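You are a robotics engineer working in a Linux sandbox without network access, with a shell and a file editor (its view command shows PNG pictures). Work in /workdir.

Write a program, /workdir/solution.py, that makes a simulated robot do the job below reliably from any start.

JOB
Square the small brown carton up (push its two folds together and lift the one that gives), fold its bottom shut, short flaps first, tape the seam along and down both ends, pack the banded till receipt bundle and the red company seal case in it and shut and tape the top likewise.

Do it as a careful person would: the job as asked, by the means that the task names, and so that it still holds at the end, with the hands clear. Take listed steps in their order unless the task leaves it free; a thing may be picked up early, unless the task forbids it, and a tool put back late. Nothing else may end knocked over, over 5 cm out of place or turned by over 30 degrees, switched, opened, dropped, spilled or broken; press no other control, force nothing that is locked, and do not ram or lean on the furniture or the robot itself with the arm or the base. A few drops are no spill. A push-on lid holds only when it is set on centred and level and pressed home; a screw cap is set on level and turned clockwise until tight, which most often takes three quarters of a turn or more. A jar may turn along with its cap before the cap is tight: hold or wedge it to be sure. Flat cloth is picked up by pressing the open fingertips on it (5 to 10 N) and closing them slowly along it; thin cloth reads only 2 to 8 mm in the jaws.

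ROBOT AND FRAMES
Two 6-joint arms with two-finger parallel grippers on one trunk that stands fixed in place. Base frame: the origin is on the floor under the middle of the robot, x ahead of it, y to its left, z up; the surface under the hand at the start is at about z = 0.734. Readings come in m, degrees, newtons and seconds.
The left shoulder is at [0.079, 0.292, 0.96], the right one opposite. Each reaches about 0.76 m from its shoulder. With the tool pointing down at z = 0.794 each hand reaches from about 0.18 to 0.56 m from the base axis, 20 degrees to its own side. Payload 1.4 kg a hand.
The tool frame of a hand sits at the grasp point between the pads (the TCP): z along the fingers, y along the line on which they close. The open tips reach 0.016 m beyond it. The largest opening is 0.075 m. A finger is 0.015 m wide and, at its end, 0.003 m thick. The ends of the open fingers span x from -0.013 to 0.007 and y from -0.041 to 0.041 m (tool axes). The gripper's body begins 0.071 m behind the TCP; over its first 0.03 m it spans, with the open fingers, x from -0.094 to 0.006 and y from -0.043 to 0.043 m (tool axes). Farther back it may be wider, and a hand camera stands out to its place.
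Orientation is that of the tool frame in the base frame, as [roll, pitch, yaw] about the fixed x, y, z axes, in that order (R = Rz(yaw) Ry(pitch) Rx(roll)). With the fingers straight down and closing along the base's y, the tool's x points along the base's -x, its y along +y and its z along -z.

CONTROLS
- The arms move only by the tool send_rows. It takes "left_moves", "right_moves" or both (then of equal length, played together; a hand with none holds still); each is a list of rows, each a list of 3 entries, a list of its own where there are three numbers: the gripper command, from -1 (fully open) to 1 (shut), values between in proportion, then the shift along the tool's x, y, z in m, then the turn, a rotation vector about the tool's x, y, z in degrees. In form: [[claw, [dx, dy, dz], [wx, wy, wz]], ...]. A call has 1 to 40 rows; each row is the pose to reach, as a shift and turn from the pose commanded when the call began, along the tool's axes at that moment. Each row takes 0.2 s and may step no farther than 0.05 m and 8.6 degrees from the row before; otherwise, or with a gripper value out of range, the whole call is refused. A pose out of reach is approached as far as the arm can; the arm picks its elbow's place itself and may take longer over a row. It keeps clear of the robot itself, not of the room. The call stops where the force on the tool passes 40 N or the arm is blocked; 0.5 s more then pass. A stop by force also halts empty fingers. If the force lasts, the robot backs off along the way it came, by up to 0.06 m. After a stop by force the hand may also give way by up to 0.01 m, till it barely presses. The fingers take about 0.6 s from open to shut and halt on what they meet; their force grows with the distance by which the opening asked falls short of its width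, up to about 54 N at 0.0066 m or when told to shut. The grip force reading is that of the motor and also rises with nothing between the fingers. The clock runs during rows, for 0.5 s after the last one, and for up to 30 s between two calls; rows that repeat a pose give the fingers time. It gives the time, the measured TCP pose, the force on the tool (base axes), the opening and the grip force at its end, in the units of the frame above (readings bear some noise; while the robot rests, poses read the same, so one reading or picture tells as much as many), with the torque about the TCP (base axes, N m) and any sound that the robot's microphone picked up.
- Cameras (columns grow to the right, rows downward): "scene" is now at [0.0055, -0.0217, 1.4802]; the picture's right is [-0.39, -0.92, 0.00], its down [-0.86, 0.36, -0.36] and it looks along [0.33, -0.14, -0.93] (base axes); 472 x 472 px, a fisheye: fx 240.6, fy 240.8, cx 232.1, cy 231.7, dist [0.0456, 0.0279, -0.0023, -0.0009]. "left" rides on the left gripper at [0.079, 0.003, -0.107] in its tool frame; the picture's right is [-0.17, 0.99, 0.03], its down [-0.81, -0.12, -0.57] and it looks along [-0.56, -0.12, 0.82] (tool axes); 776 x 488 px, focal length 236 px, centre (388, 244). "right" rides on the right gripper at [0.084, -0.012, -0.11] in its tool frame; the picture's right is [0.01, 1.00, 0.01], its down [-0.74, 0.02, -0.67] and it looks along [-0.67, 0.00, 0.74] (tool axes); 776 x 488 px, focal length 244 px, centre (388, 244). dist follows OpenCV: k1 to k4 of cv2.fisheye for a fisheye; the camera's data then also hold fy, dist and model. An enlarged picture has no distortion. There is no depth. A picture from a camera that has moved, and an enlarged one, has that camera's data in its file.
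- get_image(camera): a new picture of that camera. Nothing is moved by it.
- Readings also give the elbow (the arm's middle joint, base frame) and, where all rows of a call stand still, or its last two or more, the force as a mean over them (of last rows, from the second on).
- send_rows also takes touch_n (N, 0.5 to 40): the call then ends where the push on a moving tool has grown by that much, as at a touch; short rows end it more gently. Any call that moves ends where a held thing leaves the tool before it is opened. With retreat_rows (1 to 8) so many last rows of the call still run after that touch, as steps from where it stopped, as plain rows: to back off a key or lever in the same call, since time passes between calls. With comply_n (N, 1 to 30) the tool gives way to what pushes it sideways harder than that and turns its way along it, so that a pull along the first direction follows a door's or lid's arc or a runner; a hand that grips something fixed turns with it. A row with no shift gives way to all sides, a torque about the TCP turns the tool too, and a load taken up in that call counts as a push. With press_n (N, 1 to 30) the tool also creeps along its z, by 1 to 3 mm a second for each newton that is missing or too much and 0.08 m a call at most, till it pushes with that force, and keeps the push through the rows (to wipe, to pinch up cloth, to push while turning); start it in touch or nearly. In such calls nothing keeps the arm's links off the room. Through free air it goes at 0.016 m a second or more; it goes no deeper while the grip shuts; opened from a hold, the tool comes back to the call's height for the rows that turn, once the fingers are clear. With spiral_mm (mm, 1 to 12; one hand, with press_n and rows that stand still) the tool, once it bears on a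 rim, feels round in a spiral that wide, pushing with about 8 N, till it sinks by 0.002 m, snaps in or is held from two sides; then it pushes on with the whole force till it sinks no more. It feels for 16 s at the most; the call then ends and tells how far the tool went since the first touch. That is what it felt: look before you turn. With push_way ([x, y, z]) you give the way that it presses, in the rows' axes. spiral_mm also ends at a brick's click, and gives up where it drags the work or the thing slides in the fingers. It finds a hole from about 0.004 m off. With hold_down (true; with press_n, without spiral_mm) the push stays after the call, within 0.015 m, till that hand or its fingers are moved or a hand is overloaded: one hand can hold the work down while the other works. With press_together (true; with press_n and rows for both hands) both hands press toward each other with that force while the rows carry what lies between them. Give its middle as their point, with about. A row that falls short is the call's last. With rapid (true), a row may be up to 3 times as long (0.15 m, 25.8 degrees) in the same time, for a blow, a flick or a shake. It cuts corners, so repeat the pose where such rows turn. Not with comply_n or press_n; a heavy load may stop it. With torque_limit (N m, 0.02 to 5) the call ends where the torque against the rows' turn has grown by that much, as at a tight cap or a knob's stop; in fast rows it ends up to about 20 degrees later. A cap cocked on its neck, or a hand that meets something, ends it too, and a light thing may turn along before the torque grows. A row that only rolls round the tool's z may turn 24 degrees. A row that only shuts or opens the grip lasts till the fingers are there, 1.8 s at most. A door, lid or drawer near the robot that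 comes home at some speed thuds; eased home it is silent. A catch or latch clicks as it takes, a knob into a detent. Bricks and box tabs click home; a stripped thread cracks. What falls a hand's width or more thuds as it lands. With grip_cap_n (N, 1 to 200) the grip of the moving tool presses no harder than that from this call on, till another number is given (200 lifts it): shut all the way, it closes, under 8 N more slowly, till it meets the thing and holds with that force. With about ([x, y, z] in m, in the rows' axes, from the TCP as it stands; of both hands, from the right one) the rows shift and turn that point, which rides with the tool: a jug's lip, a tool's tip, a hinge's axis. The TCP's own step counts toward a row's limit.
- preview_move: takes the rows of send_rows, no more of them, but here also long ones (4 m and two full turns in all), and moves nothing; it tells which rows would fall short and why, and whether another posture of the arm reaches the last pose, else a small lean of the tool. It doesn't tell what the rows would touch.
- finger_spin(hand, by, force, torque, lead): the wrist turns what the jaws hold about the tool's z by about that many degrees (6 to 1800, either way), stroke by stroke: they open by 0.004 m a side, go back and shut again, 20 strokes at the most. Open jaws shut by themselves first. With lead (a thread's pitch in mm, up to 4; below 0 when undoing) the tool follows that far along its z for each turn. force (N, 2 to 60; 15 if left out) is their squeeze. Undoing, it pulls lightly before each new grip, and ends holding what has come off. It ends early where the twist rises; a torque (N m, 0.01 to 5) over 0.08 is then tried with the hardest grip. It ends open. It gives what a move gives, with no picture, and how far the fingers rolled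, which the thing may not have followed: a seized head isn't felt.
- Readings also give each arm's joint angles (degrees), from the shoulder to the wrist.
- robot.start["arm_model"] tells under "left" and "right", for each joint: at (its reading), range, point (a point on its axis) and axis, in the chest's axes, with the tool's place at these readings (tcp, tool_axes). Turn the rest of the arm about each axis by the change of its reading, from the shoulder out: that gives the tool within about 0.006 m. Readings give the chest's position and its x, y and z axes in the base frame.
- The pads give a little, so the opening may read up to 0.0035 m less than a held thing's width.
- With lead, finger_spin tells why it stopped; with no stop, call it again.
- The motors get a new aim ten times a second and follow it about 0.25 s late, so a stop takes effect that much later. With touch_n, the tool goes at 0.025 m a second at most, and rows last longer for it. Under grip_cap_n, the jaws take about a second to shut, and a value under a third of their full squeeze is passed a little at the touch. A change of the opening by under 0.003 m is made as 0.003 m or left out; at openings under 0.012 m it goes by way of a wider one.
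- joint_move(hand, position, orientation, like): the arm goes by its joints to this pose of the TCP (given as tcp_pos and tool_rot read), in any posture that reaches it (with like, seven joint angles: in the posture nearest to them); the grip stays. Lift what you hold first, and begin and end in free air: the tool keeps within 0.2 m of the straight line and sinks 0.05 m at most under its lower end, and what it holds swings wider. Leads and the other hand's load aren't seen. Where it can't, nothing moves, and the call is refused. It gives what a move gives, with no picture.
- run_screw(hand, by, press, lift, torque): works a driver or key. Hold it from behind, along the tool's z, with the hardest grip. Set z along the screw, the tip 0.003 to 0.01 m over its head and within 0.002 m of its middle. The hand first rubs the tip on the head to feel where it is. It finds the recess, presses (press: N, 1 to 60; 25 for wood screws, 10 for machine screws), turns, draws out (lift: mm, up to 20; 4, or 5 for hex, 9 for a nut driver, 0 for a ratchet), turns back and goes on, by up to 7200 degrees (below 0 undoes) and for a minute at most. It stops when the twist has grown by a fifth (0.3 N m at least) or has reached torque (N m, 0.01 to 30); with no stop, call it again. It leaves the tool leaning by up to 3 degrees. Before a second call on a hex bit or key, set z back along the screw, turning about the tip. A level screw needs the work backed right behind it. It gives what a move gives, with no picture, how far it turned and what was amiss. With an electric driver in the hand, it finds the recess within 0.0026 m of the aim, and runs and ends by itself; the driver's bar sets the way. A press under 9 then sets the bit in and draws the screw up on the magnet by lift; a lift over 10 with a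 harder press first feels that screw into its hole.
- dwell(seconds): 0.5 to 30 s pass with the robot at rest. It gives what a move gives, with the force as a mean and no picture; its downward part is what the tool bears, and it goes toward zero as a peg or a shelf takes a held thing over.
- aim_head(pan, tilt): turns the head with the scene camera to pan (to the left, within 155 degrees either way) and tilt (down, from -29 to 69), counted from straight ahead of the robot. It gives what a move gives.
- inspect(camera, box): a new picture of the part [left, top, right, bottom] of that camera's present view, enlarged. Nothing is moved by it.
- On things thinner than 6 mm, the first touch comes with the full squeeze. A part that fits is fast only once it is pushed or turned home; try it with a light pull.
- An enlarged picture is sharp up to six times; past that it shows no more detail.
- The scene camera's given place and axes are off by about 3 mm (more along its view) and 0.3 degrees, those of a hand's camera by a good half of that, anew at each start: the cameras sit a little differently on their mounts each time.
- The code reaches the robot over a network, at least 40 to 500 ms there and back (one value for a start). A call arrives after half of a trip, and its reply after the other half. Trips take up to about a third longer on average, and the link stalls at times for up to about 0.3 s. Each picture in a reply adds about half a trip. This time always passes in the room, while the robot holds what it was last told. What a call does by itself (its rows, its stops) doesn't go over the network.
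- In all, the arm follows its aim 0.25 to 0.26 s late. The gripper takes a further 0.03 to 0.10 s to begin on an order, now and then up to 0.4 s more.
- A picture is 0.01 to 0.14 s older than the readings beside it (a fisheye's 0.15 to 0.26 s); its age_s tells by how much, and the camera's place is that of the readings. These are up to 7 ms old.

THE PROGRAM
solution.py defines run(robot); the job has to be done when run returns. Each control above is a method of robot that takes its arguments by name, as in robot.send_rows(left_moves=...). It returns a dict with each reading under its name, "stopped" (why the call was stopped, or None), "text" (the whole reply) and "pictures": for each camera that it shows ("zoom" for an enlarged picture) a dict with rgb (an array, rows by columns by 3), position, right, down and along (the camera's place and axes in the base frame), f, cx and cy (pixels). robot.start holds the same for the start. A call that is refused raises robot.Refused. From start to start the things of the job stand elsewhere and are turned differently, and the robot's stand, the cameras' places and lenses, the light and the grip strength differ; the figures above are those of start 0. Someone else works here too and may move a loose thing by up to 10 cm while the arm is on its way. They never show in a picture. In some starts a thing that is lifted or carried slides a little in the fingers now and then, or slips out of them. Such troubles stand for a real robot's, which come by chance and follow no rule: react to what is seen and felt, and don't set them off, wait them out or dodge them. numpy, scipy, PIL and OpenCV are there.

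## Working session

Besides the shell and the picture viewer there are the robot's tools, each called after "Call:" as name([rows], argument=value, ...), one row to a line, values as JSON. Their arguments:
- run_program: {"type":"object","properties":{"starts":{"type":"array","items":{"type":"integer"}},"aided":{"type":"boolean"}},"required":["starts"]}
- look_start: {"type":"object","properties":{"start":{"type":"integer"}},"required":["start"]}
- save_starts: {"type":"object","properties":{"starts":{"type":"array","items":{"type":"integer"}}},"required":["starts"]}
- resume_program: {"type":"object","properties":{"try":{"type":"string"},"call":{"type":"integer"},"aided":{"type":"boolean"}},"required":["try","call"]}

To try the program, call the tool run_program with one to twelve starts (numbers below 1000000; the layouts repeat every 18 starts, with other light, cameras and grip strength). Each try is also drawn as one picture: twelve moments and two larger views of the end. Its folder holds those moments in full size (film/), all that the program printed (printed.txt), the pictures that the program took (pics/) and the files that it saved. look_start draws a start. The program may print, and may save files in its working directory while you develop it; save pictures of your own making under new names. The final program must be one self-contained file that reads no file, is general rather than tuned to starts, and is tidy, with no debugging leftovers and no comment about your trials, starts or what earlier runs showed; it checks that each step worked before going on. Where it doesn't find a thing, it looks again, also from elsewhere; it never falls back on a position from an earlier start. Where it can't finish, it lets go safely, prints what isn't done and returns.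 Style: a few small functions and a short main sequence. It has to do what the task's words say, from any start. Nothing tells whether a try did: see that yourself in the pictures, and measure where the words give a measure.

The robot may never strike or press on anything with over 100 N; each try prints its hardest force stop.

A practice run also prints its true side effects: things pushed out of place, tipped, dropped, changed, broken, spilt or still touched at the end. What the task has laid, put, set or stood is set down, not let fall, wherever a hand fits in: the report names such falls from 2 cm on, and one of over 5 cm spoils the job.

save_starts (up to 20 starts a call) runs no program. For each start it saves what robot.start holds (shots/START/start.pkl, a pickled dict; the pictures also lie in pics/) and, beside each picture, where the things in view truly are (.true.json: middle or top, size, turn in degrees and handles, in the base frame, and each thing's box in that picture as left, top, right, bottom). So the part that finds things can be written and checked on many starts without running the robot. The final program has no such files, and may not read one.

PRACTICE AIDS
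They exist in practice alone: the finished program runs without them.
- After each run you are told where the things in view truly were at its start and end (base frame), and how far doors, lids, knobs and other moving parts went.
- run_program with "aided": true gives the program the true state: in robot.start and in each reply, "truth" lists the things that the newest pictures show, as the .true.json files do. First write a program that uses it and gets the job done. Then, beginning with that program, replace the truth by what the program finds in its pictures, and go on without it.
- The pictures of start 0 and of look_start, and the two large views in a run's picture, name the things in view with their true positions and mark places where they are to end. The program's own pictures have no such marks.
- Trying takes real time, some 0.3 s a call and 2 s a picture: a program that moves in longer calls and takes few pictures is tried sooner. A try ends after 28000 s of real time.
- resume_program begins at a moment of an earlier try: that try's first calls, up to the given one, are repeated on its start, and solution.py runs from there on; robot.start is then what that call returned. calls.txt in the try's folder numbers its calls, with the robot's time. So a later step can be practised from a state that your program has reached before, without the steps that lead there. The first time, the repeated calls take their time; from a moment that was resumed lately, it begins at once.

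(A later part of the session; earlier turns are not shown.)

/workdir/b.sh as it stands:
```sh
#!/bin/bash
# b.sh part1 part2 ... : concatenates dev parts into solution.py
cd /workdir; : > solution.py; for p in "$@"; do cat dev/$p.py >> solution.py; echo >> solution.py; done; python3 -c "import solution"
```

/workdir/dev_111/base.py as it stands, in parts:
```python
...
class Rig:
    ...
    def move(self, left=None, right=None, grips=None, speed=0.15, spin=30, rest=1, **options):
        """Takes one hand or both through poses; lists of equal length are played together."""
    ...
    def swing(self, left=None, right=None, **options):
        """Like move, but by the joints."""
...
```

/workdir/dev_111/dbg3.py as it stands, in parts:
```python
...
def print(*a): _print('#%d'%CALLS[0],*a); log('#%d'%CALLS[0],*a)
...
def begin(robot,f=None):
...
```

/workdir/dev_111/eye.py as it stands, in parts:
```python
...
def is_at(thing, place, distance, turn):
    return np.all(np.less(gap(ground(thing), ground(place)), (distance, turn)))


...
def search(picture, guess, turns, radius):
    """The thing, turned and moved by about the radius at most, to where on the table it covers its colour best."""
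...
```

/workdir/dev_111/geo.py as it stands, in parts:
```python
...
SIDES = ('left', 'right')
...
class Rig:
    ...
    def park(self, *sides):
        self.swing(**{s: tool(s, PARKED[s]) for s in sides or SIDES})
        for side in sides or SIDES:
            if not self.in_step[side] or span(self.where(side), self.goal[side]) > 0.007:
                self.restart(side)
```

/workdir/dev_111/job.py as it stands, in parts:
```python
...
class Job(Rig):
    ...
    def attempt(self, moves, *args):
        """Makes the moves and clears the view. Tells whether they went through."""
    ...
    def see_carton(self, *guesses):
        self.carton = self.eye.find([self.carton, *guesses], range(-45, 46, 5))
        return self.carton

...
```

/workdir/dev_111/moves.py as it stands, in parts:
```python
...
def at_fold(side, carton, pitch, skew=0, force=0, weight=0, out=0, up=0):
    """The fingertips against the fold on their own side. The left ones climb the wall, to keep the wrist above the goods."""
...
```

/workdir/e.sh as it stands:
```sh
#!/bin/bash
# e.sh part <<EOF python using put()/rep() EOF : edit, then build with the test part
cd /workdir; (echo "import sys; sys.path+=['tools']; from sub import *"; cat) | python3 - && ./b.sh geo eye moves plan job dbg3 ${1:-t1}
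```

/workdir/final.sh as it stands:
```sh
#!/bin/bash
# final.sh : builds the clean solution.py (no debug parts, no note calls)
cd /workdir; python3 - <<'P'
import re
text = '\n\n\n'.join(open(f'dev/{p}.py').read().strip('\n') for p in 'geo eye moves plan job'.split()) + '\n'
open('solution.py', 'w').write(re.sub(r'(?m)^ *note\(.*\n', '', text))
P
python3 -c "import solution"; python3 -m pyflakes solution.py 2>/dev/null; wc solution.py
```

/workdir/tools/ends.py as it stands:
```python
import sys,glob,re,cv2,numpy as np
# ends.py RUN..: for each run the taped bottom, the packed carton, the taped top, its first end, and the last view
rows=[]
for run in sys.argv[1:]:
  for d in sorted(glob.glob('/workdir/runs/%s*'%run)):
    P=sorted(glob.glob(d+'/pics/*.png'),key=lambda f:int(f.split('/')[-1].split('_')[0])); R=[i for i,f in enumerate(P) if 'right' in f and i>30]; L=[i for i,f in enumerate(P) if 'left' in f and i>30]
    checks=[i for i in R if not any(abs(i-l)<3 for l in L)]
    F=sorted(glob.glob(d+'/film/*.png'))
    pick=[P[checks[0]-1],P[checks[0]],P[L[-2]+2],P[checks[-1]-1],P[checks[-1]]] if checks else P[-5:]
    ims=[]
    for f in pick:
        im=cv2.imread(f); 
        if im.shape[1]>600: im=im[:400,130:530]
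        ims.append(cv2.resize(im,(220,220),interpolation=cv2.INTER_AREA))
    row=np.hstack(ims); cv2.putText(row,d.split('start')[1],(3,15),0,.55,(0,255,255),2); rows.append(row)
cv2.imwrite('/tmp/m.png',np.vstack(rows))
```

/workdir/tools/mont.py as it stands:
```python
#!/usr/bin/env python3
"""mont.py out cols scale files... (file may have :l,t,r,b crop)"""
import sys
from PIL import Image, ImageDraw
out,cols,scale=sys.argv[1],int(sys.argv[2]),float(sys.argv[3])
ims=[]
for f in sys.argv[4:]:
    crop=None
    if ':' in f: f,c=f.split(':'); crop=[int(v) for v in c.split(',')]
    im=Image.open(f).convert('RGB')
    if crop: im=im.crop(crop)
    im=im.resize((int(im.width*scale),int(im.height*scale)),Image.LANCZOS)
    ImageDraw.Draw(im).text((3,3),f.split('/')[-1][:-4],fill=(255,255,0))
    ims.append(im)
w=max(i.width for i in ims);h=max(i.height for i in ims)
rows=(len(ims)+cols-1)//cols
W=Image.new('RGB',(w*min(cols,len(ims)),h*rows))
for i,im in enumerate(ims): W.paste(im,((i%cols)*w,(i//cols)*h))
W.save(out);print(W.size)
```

```bash
cd /workdir && tools/mont.py /tmp/m.png 2 0.8 runs/112_start217/pics/{353,391}_zoom.png; N=$(grep -m1 "square_up" runs/109_start201/log.txt | grep -o "#[0-9]*" | tr -d '#'); echo $N; cat > dev/t2.py <<E
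def run(robot):
    job=begin(robot,'109_start201/S$N.pkl'); res={}
    for k in range(24):
        for _ in range(3):
            c=job.see_carton()
            if is_at(c,job.lying,.02,8): break
            job.attempt(slide,c,job.lying)
        H=lambda *s:[at_fold(side,c,5,*s) for side in SIDES]
        sp=(.02,.04,.06)[k%3]; job.jaws.update(left=0,right=.005)
        job.swing(*H(0,0,0,.012,.08)); job.move(*H(0,0,0,.012,.01),speed=.1); job.move(*H(0,0,2,.012),speed=.04)
        try:
            job.move(H(0,7,5,.01)[0],H(0,13,4.5,-.008)[1],speed=sp); r=int(np.linalg.norm(job.last['right_force']))
            job.move(*H(0,0,1,.004),speed=.06)
        except Trouble as t: r=str(t)[11:17]+re.search(r'at \d+ N',str(t))[0]
        res.setdefault(sp,[]).append(r); job.move(*H(0,0,0,.02,.08)); job.park()
    for k,v in res.items(): print(k,v)
E
./e.sh t2 <<'E'
rep('dbg3',"if kind=='short': print(","if kind=='short': log(")
E
```

```text
(754, 377)
82
```

View /tmp/m.png

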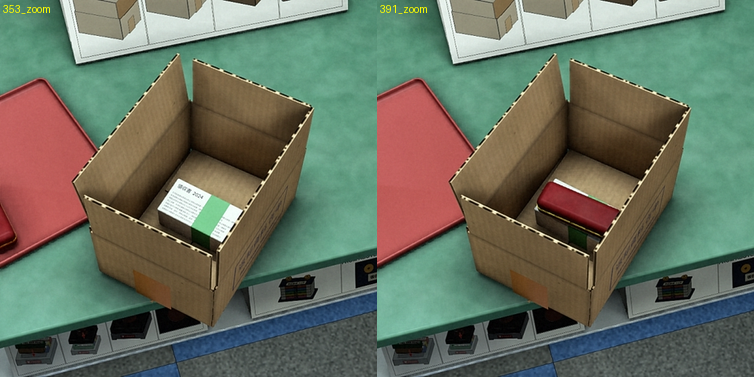

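Call:
resume_program(try="109_start201", call=82)

```text
start 201: the program ran to its end; ended at 898 s after 263 calls; force stops 1, the hardest at 40 N; side effects: none; picture: runs/113_start201/film.png
truly, at the start (base frame, m): small brown carton middle [0.455, -0.064, 0.724], turned -75.0 degrees; banded till receipt bundle middle [0.528, 0.183, 0.747], turned 130.0 degrees; small brown carton inside top [0.412, -0.076, 0.801], turned -75.0 degrees; red company seal case middle [0.618, 0.201, 0.74], turned -54.0 degrees; small brown carton front bottom flap middle [0.37, -0.088, 0.724], turned to 0.0 degrees (shut 90.0, open 0.0); small brown carton left bottom flap middle [0.366, -0.058, 0.731], turned to 0.0 degrees (shut 90.0, open 0.0); small brown carton back bottom flap middle [0.409, -0.232, 0.733], turned to 0.0 degrees (shut 90.0, open 0.0); small brown carton left wall middle [0.448, -0.035, 0.731], turned to 2.0 degrees (shut 90.0, open 0.0); small brown carton back wall middle [0.495, -0.209, 0.733], turned to 178.0 degrees (shut 90.0, open 0.0); small brown carton left top flap middle [0.53, -0.013, 0.731], turned to 0.0 degrees (shut 90.0, open 0.0); small brown carton front top flap middle [0.541, -0.041, 0.724], turned to 0.0 degrees (shut 90.0, open 0.0); small brown carton back top flap middle [0.58, -0.186, 0.733], turned to 0.0 degrees (shut 90.0, open 0.0); outgoing goods tray middle [0.541, 0.24, 0.728], turned -66.0 degrees
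truly, at the end (base frame, m): small brown carton middle [0.478, -0.042, 0.724], turned -104.0 degrees; banded till receipt bundle middle [0.528, 0.183, 0.747], turned 130.0 degrees; small brown carton inside top [0.435, -0.031, 0.801], turned -104.0 degrees; red company seal case middle [0.619, 0.201, 0.74], turned -54.0 degrees; red tape gun middle [0.425, -0.612, 0.751], turned 40.0 degrees
truly, parts that move: small brown carton front bottom flap turns from 90 (shut) to 0 (open) degrees: 0 at the start, 0 to 0.1 on the way, 0.1 at the end; small brown carton left bottom flap turns from 90 (shut) to 0 (open) degrees: 0 at the start, 0 to 0 on the way, 0 at the end; small brown carton back bottom flap turns from 90 (shut) to 0 (open) degrees: 0 at the start, 0 to 0 on the way, 0 at the end; small brown carton left wall turns from 90 (shut) to 0 (open) degrees: 2 at the start, 2 to 2 on the way, 2 at the end; small brown carton back wall turns from 90 (shut) to 0 (open) degrees: 178 at the start, 178 to 178 on the way, 178 at the end; small brown carton left top flap turns from 90 (shut) to 0 (open) degrees: 0 at the start, 0 to 0 on the way, 0 at the end; small brown carton front top flap turns from 90 (shut) to 0 (open) degrees: 0 at the start, 0 to 0 on the way, 0 at the end; small brown carton back top flap turns from 90 (shut) to 0 (open) degrees: 0 at the start, 0 to 0 on the way, 0 at the end
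#345 0.02 ['row 10at 40 N', 15, 15, 14, 15, 12, 14, 15]
#345 0.04 [15, 16, 16, 14, 14, 16, 16, 15]
#345 0.06 [16, 16, 12, 14, 13, 18, 14, 14]
```

```bash
cd /workdir; ./final.sh; cmp solution.py dev_111/solution_111.py && cmp solution.py runs/112_start217/solution.py && echo same
```

```text
 1497  7948 65536 solution.py
same
```

Call:
run_program(starts=[218,219,220,221,222,223])

```text
start 218: the program ran to its end; ended at 54 s after 33 calls; force stops 0; side effects: none; picture: runs/114_start218/film.png
truly, at the start (base frame, m): small brown carton middle [0.314, -0.157, 0.734], turned -108.0 degrees; banded till receipt bundle middle [0.46, 0.186, 0.756], turned -115.0 degrees; small brown carton inside top [0.271, -0.144, 0.81], turned -108.0 degrees; red company seal case middle [0.357, 0.219, 0.75], turned 125.0 degrees; small brown carton back wall middle [0.269, -0.3, 0.743], turned to 178.0 degrees (shut 90.0, open 0.0); small brown carton left wall middle [0.323, -0.129, 0.74], turned to 2.0 degrees (shut 90.0, open 0.0); small brown carton front top flap middle [0.399, -0.184, 0.734], turned to 0.0 degrees (shut 90.0, open 0.0); small brown carton left top flap middle [0.404, -0.154, 0.74], turned to 0.0 degrees (shut 90.0, open 0.0); small brown carton back top flap middle [0.353, -0.327, 0.743], turned to 0.0 degrees (shut 90.0, open 0.0); small brown carton front bottom flap middle [0.229, -0.131, 0.734], turned to 0.0 degrees (shut 90.0, open 0.0); small brown carton left bottom flap middle [0.242, -0.103, 0.74], turned to 0.0 degrees (shut 90.0, open 0.0); small brown carton back bottom flap middle [0.184, -0.274, 0.743], turned to 0.0 degrees (shut 90.0, open 0.0); carton leaflet middle [0.661, -0.278, 0.865], turned -82.0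 degrees; outgoing goods tray middle [0.411, 0.165, 0.738], turned 88.0 degrees; red tape gun middle [0.331, -0.609, 0.761], turned 12.0 degrees
truly, at the end (base frame, m): small brown carton middle [0.314, -0.157, 0.734], turned -108.0 degrees; banded till receipt bundle middle [0.46, 0.186, 0.756], turned -115.0 degrees; small brown carton inside top [0.271, -0.144, 0.81], turned -108.0 degrees; red company seal case middle [0.357, 0.219, 0.75], turned 125.0 degrees; red tape gun middle [0.331, -0.609, 0.761], turned 12.0 degrees; small brown carton back bottom flap middle [0.184, -0.274, 0.743], turned to 0.0 degrees (shut 90.0, open 0.0); small brown carton back wall middle [0.269, -0.3, 0.743], turned to 178.0 degrees (shut 90.0, open 0.0); small brown carton back top flap middle [0.353, -0.327, 0.743], turned to 0.0 degrees (shut 90.0, open 0.0)
truly, parts that move: small brown carton back wall turns from 90 (shut) to 0 (open) degrees: 178 at the start, 178 to 178 on the way, 178 at the end; small brown carton left wall turns from 90 (shut) to 0 (open) degrees: 2 at the start, 2 to 2 on the way, 2 at the end; small brown carton front top flap turns from 90 (shut) to 0 (open) degrees: 0 at the start, 0 to 0 on the way, 0 at the end; small brown carton left top flap turns from 90 (shut) to 0 (open) degrees: 0 at the start, 0 to 0 on the way, 0 at the end; small brown carton back top flap turns from 90 (shut) to 0 (open) degrees: 0 at the start, 0 to 0 on the way, 0 at the end; small brown carton front bottom flap turns from 90 (shut) to 0 (open) degrees: 0 at the start, 0 to 0 on the way, 0 at the end; small brown carton left bottom flap turns from 90 (shut) to 0 (open) degrees: 0 at the start, 0 to 0 on the way, 0 at the end; small brown carton back bottom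 flap turns from 90 (shut) to 0 (open) degrees: 0 at the start, 0 to 0 on the way, 0 at the end
Given up: the carton is not to be seen as it should be. Not done: find the things, square the carton up, fold the bottom shut, tape the bottom, pack the goods, fold the top shut, tape the top, put the tape gun back.

start 219: the program ran to its end; ended at 1285 s after 607 calls; force stops 0; side effects: none; picture: runs/114_start219/film.png
truly, at the start (base frame, m): small brown carton middle [0.455, -0.065, 0.724], turned -75.0 degrees; banded till receipt bundle middle [0.528, 0.183, 0.747], turned 130.0 degrees; small brown carton inside top [0.412, -0.076, 0.801], turned -75.0 degrees; red company seal case middle [0.619, 0.2, 0.74], turned -54.0 degrees; small brown carton left bottom flap middle [0.366, -0.058, 0.731], turned to 0.0 degrees (shut 90.0, open 0.0); small brown carton front bottom flap middle [0.37, -0.088, 0.724], turned to 0.0 degrees (shut 90.0, open 0.0); small brown carton back bottom flap middle [0.409, -0.232, 0.733], turned to 0.0 degrees (shut 90.0, open 0.0); small brown carton left wall middle [0.448, -0.035, 0.731], turned to 2.0 degrees (shut 90.0, open 0.0); small brown carton back wall middle [0.494, -0.209, 0.733], turned to 178.0 degrees (shut 90.0, open 0.0); small brown carton left top flap middle [0.53, -0.013, 0.731], turned to 0.0 degrees (shut 90.0, open 0.0); small brown carton front top flap middle [0.541, -0.041, 0.724], turned to 0.0 degrees (shut 90.0, open 0.0); small brown carton back top flap middle [0.58, -0.186, 0.733], turned to 0.0 degrees (shut 90.0, open 0.0); outgoing goods tray middle [0.541, 0.24, 0.728], turned -66.0 degrees
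truly, at the end (base frame, m): small brown carton middle [0.495, -0.082, 0.775], turned -43.0 degrees; red company seal case middle [0.443, -0.142, 0.783], turned 48.0 degrees
truly, parts that move: small brown carton left bottom flap turns from 90 (shut) to 0 (open) degrees: 0 at the start, 0 to 161.7 on the way, 89.7 at the end; small brown carton front bottom flap turns from 90 (shut) to 0 (open) degrees: 0 at the start, -10.2 to 90.1 on the way, 90 at the end; small brown carton back bottom flap turns from 90 (shut) to 0 (open) degrees: 0 at the start, -17.4 to 90.4 on the way, 90 at the end; small brown carton left wall turns from 90 (shut) to 0 (open) degrees: 2 at the start, 2 to 128.9 on the way, 87.5 at the end; small brown carton back wall turns from 90 (shut) to 0 (open) degrees: 178 at the start, 51.1 to 178 on the way, 92.5 at the end; small brown carton left top flap turns from 90 (shut) to 0 (open) degrees: 0 at the start, -1.4 to 163.8 on the way, 94.6 at the end; small brown carton front top flap turns from 90 (shut) to 0 (open) degrees: 0 at the start, -13 to 90.4 on the way, 90.4 at the end; small brown carton back top flap turns from 90 (shut) to 0 (open) degrees: 0 at the start, -2.2 to 90.2 on the way, 90.2 at the end
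fold: the flaps have not gone all the way
draw: the carton has been moved
draw: the carton has been moved

start 220: the program ran to its end; ended at 1167 s after 458 calls; force stops 0; side effects: none; picture: runs/114_start220/film.png
truly, at the start (base frame, m): banded till receipt bundle middle [0.345, 0.079, 0.764], turned 97.0 degrees; small brown carton inside top [0.329, -0.182, 0.818], turned -82.0 degrees; red company seal case middle [0.454, 0.082, 0.757], turned -131.0 degrees; small brown carton back bottom flap middle [0.306, -0.336, 0.751], turned to 0.0 degrees (shut 90.0, open 0.0); small brown carton front bottom flap middle [0.285, -0.188, 0.742], turned to 0.0 degrees (shut 90.0, open 0.0); small brown carton left bottom flap middle [0.285, -0.157, 0.748], turned to 0.0 degrees (shut 90.0, open 0.0); small brown carton back wall middle [0.394, -0.324, 0.751], turned to 178.0 degrees (shut 90.0, open 0.0); small brown carton left wall middle [0.369, -0.146, 0.748], turned to 2.0 degrees (shut 90.0, open 0.0); small brown carton back top flap middle [0.482, -0.311, 0.751], turned to 0.0 degrees (shut 90.0, open 0.0); small brown carton left top flap middle [0.453, -0.134, 0.748], turned to 0.0 degrees (shut 90.0, open 0.0); small brown carton front top flap middle [0.461, -0.163, 0.742], turned to 0.0 degrees (shut 90.0, open 0.0); outgoing goods tray middle [0.393, 0.135, 0.746], turned -87.0 degrees; red tape gun middle [0.458, -0.557, 0.769], turned -27.0 degrees; carton leaflet middle [0.715, -0.232, 0.873], turned -86.0 degrees
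truly, at the end (base frame, m): small brown carton middle [0.481, -0.086, 0.792], turned -45.0 degrees; red company seal case middle [0.42, -0.146, 0.797], turned -134.0 degrees; red tape gun middle [0.456, -0.556, 0.769], turned -27.0 degrees
truly, parts that move: small brown carton back bottom flap turns from 90 (shut) to 0 (open) degrees: 0 at the start, -14.4 to 90.5 on the way, 90.1 at the end; small brown carton front bottom flap turns from 90 (shut) to 0 (open) degrees: 0 at the start, -5.7 to 90.4 on the way, 90.1 at the end; small brown carton left bottom flap turns from 90 (shut) to 0 (open) degrees: 0 at the start, 0 to 163.3 on the way, 90.3 at the end; small brown carton back wall turns from 90 (shut) to 0 (open) degrees: 178 at the start, 45 to 178 on the way, 92.6 at the end; small brown carton left wall turns from 90 (shut) to 0 (open) degrees: 2 at the start, 2 to 135 on the way, 87.4 at the end; small brown carton back top flap turns from 90 (shut) to 0 (open) degrees: 0 at the start, -1.5 to 90.4 on the way, 90.4 at the end; small brown carton left top flap turns from 90 (shut) to 0 (open) degrees: 0 at the start, -1.4 to 163.5 on the way, 94.7 at the end; small brown carton front top flap turns from 90 (shut) to 0 (open) degrees: 0 at the start, -15.5 to 90.4 on the way, 90.4 at the end

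start 221: the program ran to its end; ended at 1280 s after 544 calls; force stops 0; side effects: none; picture: runs/114_start221/film.png
truly, at the start (base frame, m): small brown carton middle [0.416, -0.154, 0.737], turned -97.0 degrees; banded till receipt bundle middle [0.422, 0.169, 0.761], turned -172.0 degrees; small brown carton inside top [0.372, -0.149, 0.814], turned -97.0 degrees; red company seal case middle [0.522, 0.22, 0.755], turned -51.0 degrees; small brown carton left bottom flap middle [0.336, -0.114, 0.743], turned to 0.0 degrees (shut 90.0, open 0.0); small brown carton front bottom flap middle [0.328, -0.143, 0.737], turned to 0.0 degrees (shut 90.0, open 0.0); small brown carton left wall middle [0.42, -0.124, 0.743], turned to 2.0 degrees (shut 90.0, open 0.0); small brown carton back bottom flap middle [0.311, -0.292, 0.746], turned to 0.0 degrees (shut 90.0, open 0.0); small brown carton back wall middle [0.399, -0.303, 0.746], turned to 178.0 degrees (shut 90.0, open 0.0); small brown carton left top flap middle [0.504, -0.134, 0.743], turned to 0.0 degrees (shut 90.0, open 0.0); small brown carton front top flap middle [0.505, -0.164, 0.737], turned to 0.0 degrees (shut 90.0, open 0.0); small brown carton back top flap middle [0.487, -0.313, 0.746], turned to 0.0 degrees (shut 90.0, open 0.0); outgoing goods tray middle [0.442, 0.223, 0.742], turned -46.0 degrees; carton leaflet middle [0.722, -0.216, 0.868], turned -82.0 degrees
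truly, at the end (base frame, m): small brown carton middle [0.399, -0.2, 0.862], turned -39.0 degrees; banded till receipt bundle middle [0.422, 0.169, 0.761], turned -172.0 degrees; small brown carton inside top [0.447, -0.14, 0.906], turned -39.0 degrees; red company seal case middle [0.522, 0.22, 0.755], turned -51.0 degrees
truly, parts that move: small brown carton left bottom flap turns from 90 (shut) to 0 (open) degrees: 0 at the start, 0 to 163.9 on the way, 93.2 at the end; small brown carton front bottom flap turns from 90 (shut) to 0 (open) degrees: 0 at the start, -5.1 to 90.5 on the way, 90.2 at the end; small brown carton left wall turns from 90 (shut) to 0 (open) degrees: 2 at the start, 2 to 135 on the way, 87.4 at the end; small brown carton back bottom flap turns from 90 (shut) to 0 (open) degrees: 0 at the start, -14.3 to 90.5 on the way, 90.4 at the end; small brown carton back wall turns from 90 (shut) to 0 (open) degrees: 178 at the start, 45 to 178 on the way, 92.6 at the end; small brown carton left top flap turns from 90 (shut) to 0 (open) degrees: 0 at the start, -1.4 to 2.4 on the way, -1.2 at the end; small brown carton front top flap turns from 90 (shut) to 0 (open) degrees: 0 at the start, -0.5 to 3.6 on the way, -0.2 at the end; small brown carton back top flap turns from 90 (shut) to 0 (open) degrees: 0 at the start, -0.3 to 3.5 on the way, 2 at the end
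Given up: 6 tries have failed. Not done: tape the bottom, pack the goods, fold the top shut, tape the top.

start 222: the program ran to its end; ended at 1345 s after 526 calls; force stops 0; side effects: none; picture: runs/114_start222/film.png
truly, at the start (base frame, m): small brown carton middle [0.521, -0.214, 0.738], turned -116.0 degrees; banded till receipt bundle middle [0.489, 0.04, 0.761], turned 110.0 degrees; small brown carton inside top [0.48, -0.195, 0.815], turned -116.0 degrees; red company seal case middle [0.599, 0.024, 0.754], turned -120.0 degrees; small brown carton back bottom flap middle [0.376, -0.311, 0.747], turned to 0.0 degrees (shut 90.0, open 0.0); small brown carton right bottom flap middle [0.366, -0.34, 0.741], turned to -0.0 degrees (shut 90.0, open 0.0); small brown carton front bottom flap middle [0.441, -0.176, 0.738], turned to 0.0 degrees (shut 90.0, open 0.0); small brown carton left bottom flap middle [0.457, -0.15, 0.744], turned to 0.0 degrees (shut 90.0, open 0.0); small brown carton back wall middle [0.456, -0.349, 0.747], turned to 178.0 degrees (shut 90.0, open 0.0); small brown carton left wall middle [0.534, -0.187, 0.744], turned to 2.0 degrees (shut 90.0, open 0.0); small brown carton back top flap middle [0.536, -0.388, 0.747], turned to 0.0 degrees (shut 90.0, open 0.0); small brown carton front top flap middle [0.601, -0.252, 0.738], turned to 0.0 degrees (shut 90.0, open 0.0); small brown carton left top flap middle [0.61, -0.224, 0.744], turned to 0.0 degrees (shut 90.0, open 0.0); outgoing goods tray middle [0.541, 0.069, 0.742], turned -91.0 degrees; red tape gun middle [0.524, -0.588, 0.765], turned 19.0 degrees
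truly, at the end (base frame, m): small brown carton middle [0.478, -0.122, 0.789], turned -47.0 degrees; red company seal case middle [0.419, -0.181, 0.796], turned -134.0 degrees; small brown carton back wall middle [0.37, -0.231, 0.789], turned to 92.6 degrees (shut 90.0, open 0.0); small brown carton back top flap middle [0.398, -0.205, 0.839], turned to 90.4 degrees (shut 90.0, open 0.0)
truly, parts that move: small brown carton back bottom flap turns from 90 (shut) to 0 (open) degrees: 0 at the start, -13.5 to 90.6 on the way, 90.1 at the end; small brown carton right bottom flap turns from 90 (shut) to 0 (open) degrees: -0 at the start, -0 to 163.8 on the way, 91.7 at the end; small brown carton front bottom flap turns from 90 (shut) to 0 (open) degrees: 0 at the start, -2.7 to 90.5 on the way, 90.1 at the end; small brown carton left bottom flap turns from 90 (shut) to 0 (open) degrees: 0 at the start, 0 to 162.1 on the way, 90.5 at the end; small brown carton back wall turns from 90 (shut) to 0 (open) degrees: 178 at the start, 45 to 178 on the way, 92.6 at the end; small brown carton left wall turns from 90 (shut) to 0 (open) degrees: 2 at the start, 2 to 135 on the way, 87.4 at the end; small brown carton back top flap turns from 90 (shut) to 0 (open) degrees: 0 at the start, -1.3 to 90.4 on the way, 90.4 at the end; small brown carton front top flap turns from 90 (shut) to 0 (open) degrees: 0 at the start, -15.8 to 90.5 on the way, 90.4 at the end
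pack: the left hand does not hold what it should

start 223: the program ran to its end; ended at 1337 s after 513 calls; force stops 0; side effects: none; picture: runs/114_start223/film.png
truly, at the start (base frame, m): small brown carton middle [0.475, -0.127, 0.725], turned -95.0 degrees; banded till receipt bundle middle [0.497, 0.194, 0.749], turned 0.0 degrees; small brown carton inside top [0.431, -0.123, 0.802], turned -95.0 degrees; red company seal case middle [0.465, 0.065, 0.741], turned 178.0 degrees; small brown carton back bottom flap middle [0.374, -0.269, 0.734], turned to 0.0 degrees (shut 90.0, open 0.0); small brown carton front bottom flap middle [0.386, -0.119, 0.725], turned to 0.0 degrees (shut 90.0, open 0.0); small brown carton left bottom flap middle [0.393, -0.09, 0.732], turned to 0.0 degrees (shut 90.0, open 0.0); small brown carton back wall middle [0.462, -0.276, 0.734], turned to 178.0 degrees (shut 90.0, open 0.0); small brown carton left wall middle [0.478, -0.097, 0.732], turned to 2.0 degrees (shut 90.0, open 0.0); small brown carton back top flap middle [0.551, -0.284, 0.734], turned to 0.0 degrees (shut 90.0, open 0.0); small brown carton front top flap middle [0.564, -0.134, 0.725], turned to 0.0 degrees (shut 90.0, open 0.0); small brown carton left top flap middle [0.562, -0.104, 0.732], turned to 0.0 degrees (shut 90.0, open 0.0); outgoing goods tray middle [0.517, 0.128, 0.729], turned 170.0 degrees; red tape gun middle [0.444, -0.584, 0.752], turned -33.0 degrees; carton leaflet middle [0.767, -0.259, 0.856], turned -95.0 degrees
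truly, at the end (base frame, m): small brown carton middle [0.492, -0.089, 0.776], turned -44.0 degrees; red tape gun middle [0.441, -0.58, 0.752], turned -33.0 degrees
truly, parts that move: small brown carton back bottom flap turns from 90 (shut) to 0 (open) degrees: 0 at the start, -14.2 to 90.5 on the way, 90.1 at the end; small brown carton front bottom flap turns from 90 (shut) to 0 (open) degrees: 0 at the start, -5.8 to 90.4 on the way, 90.1 at the end; small brown carton left bottom flap turns from 90 (shut) to 0 (open) degrees: 0 at the start, 0 to 163.2 on the way, 90.3 at the end; small brown carton back wall turns from 90 (shut) to 0 (open) degrees: 178 at the start, 45 to 178 on the way, 92.6 at the end; small brown carton left wall turns from 90 (shut) to 0 (open) degrees: 2 at the start, 2 to 135 on the way, 87.4 at the end; small brown carton back top flap turns from 90 (shut) to 0 (open) degrees: 0 at the start, -1.8 to 90.4 on the way, 90.3 at the end; small brown carton front top flap turns from 90 (shut) to 0 (open) degrees: 0 at the start, -14.1 to 90.5 on the way, 90.4 at the end; small brown carton left top flap turns from 90 (shut) to 0 (open) degrees: 0 at the start, -1.4 to 162.9 on the way, 96.1 at the end
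```

```bash
cd /workdir && python3 tools/ends.py 114
```

```text
(no output)
```

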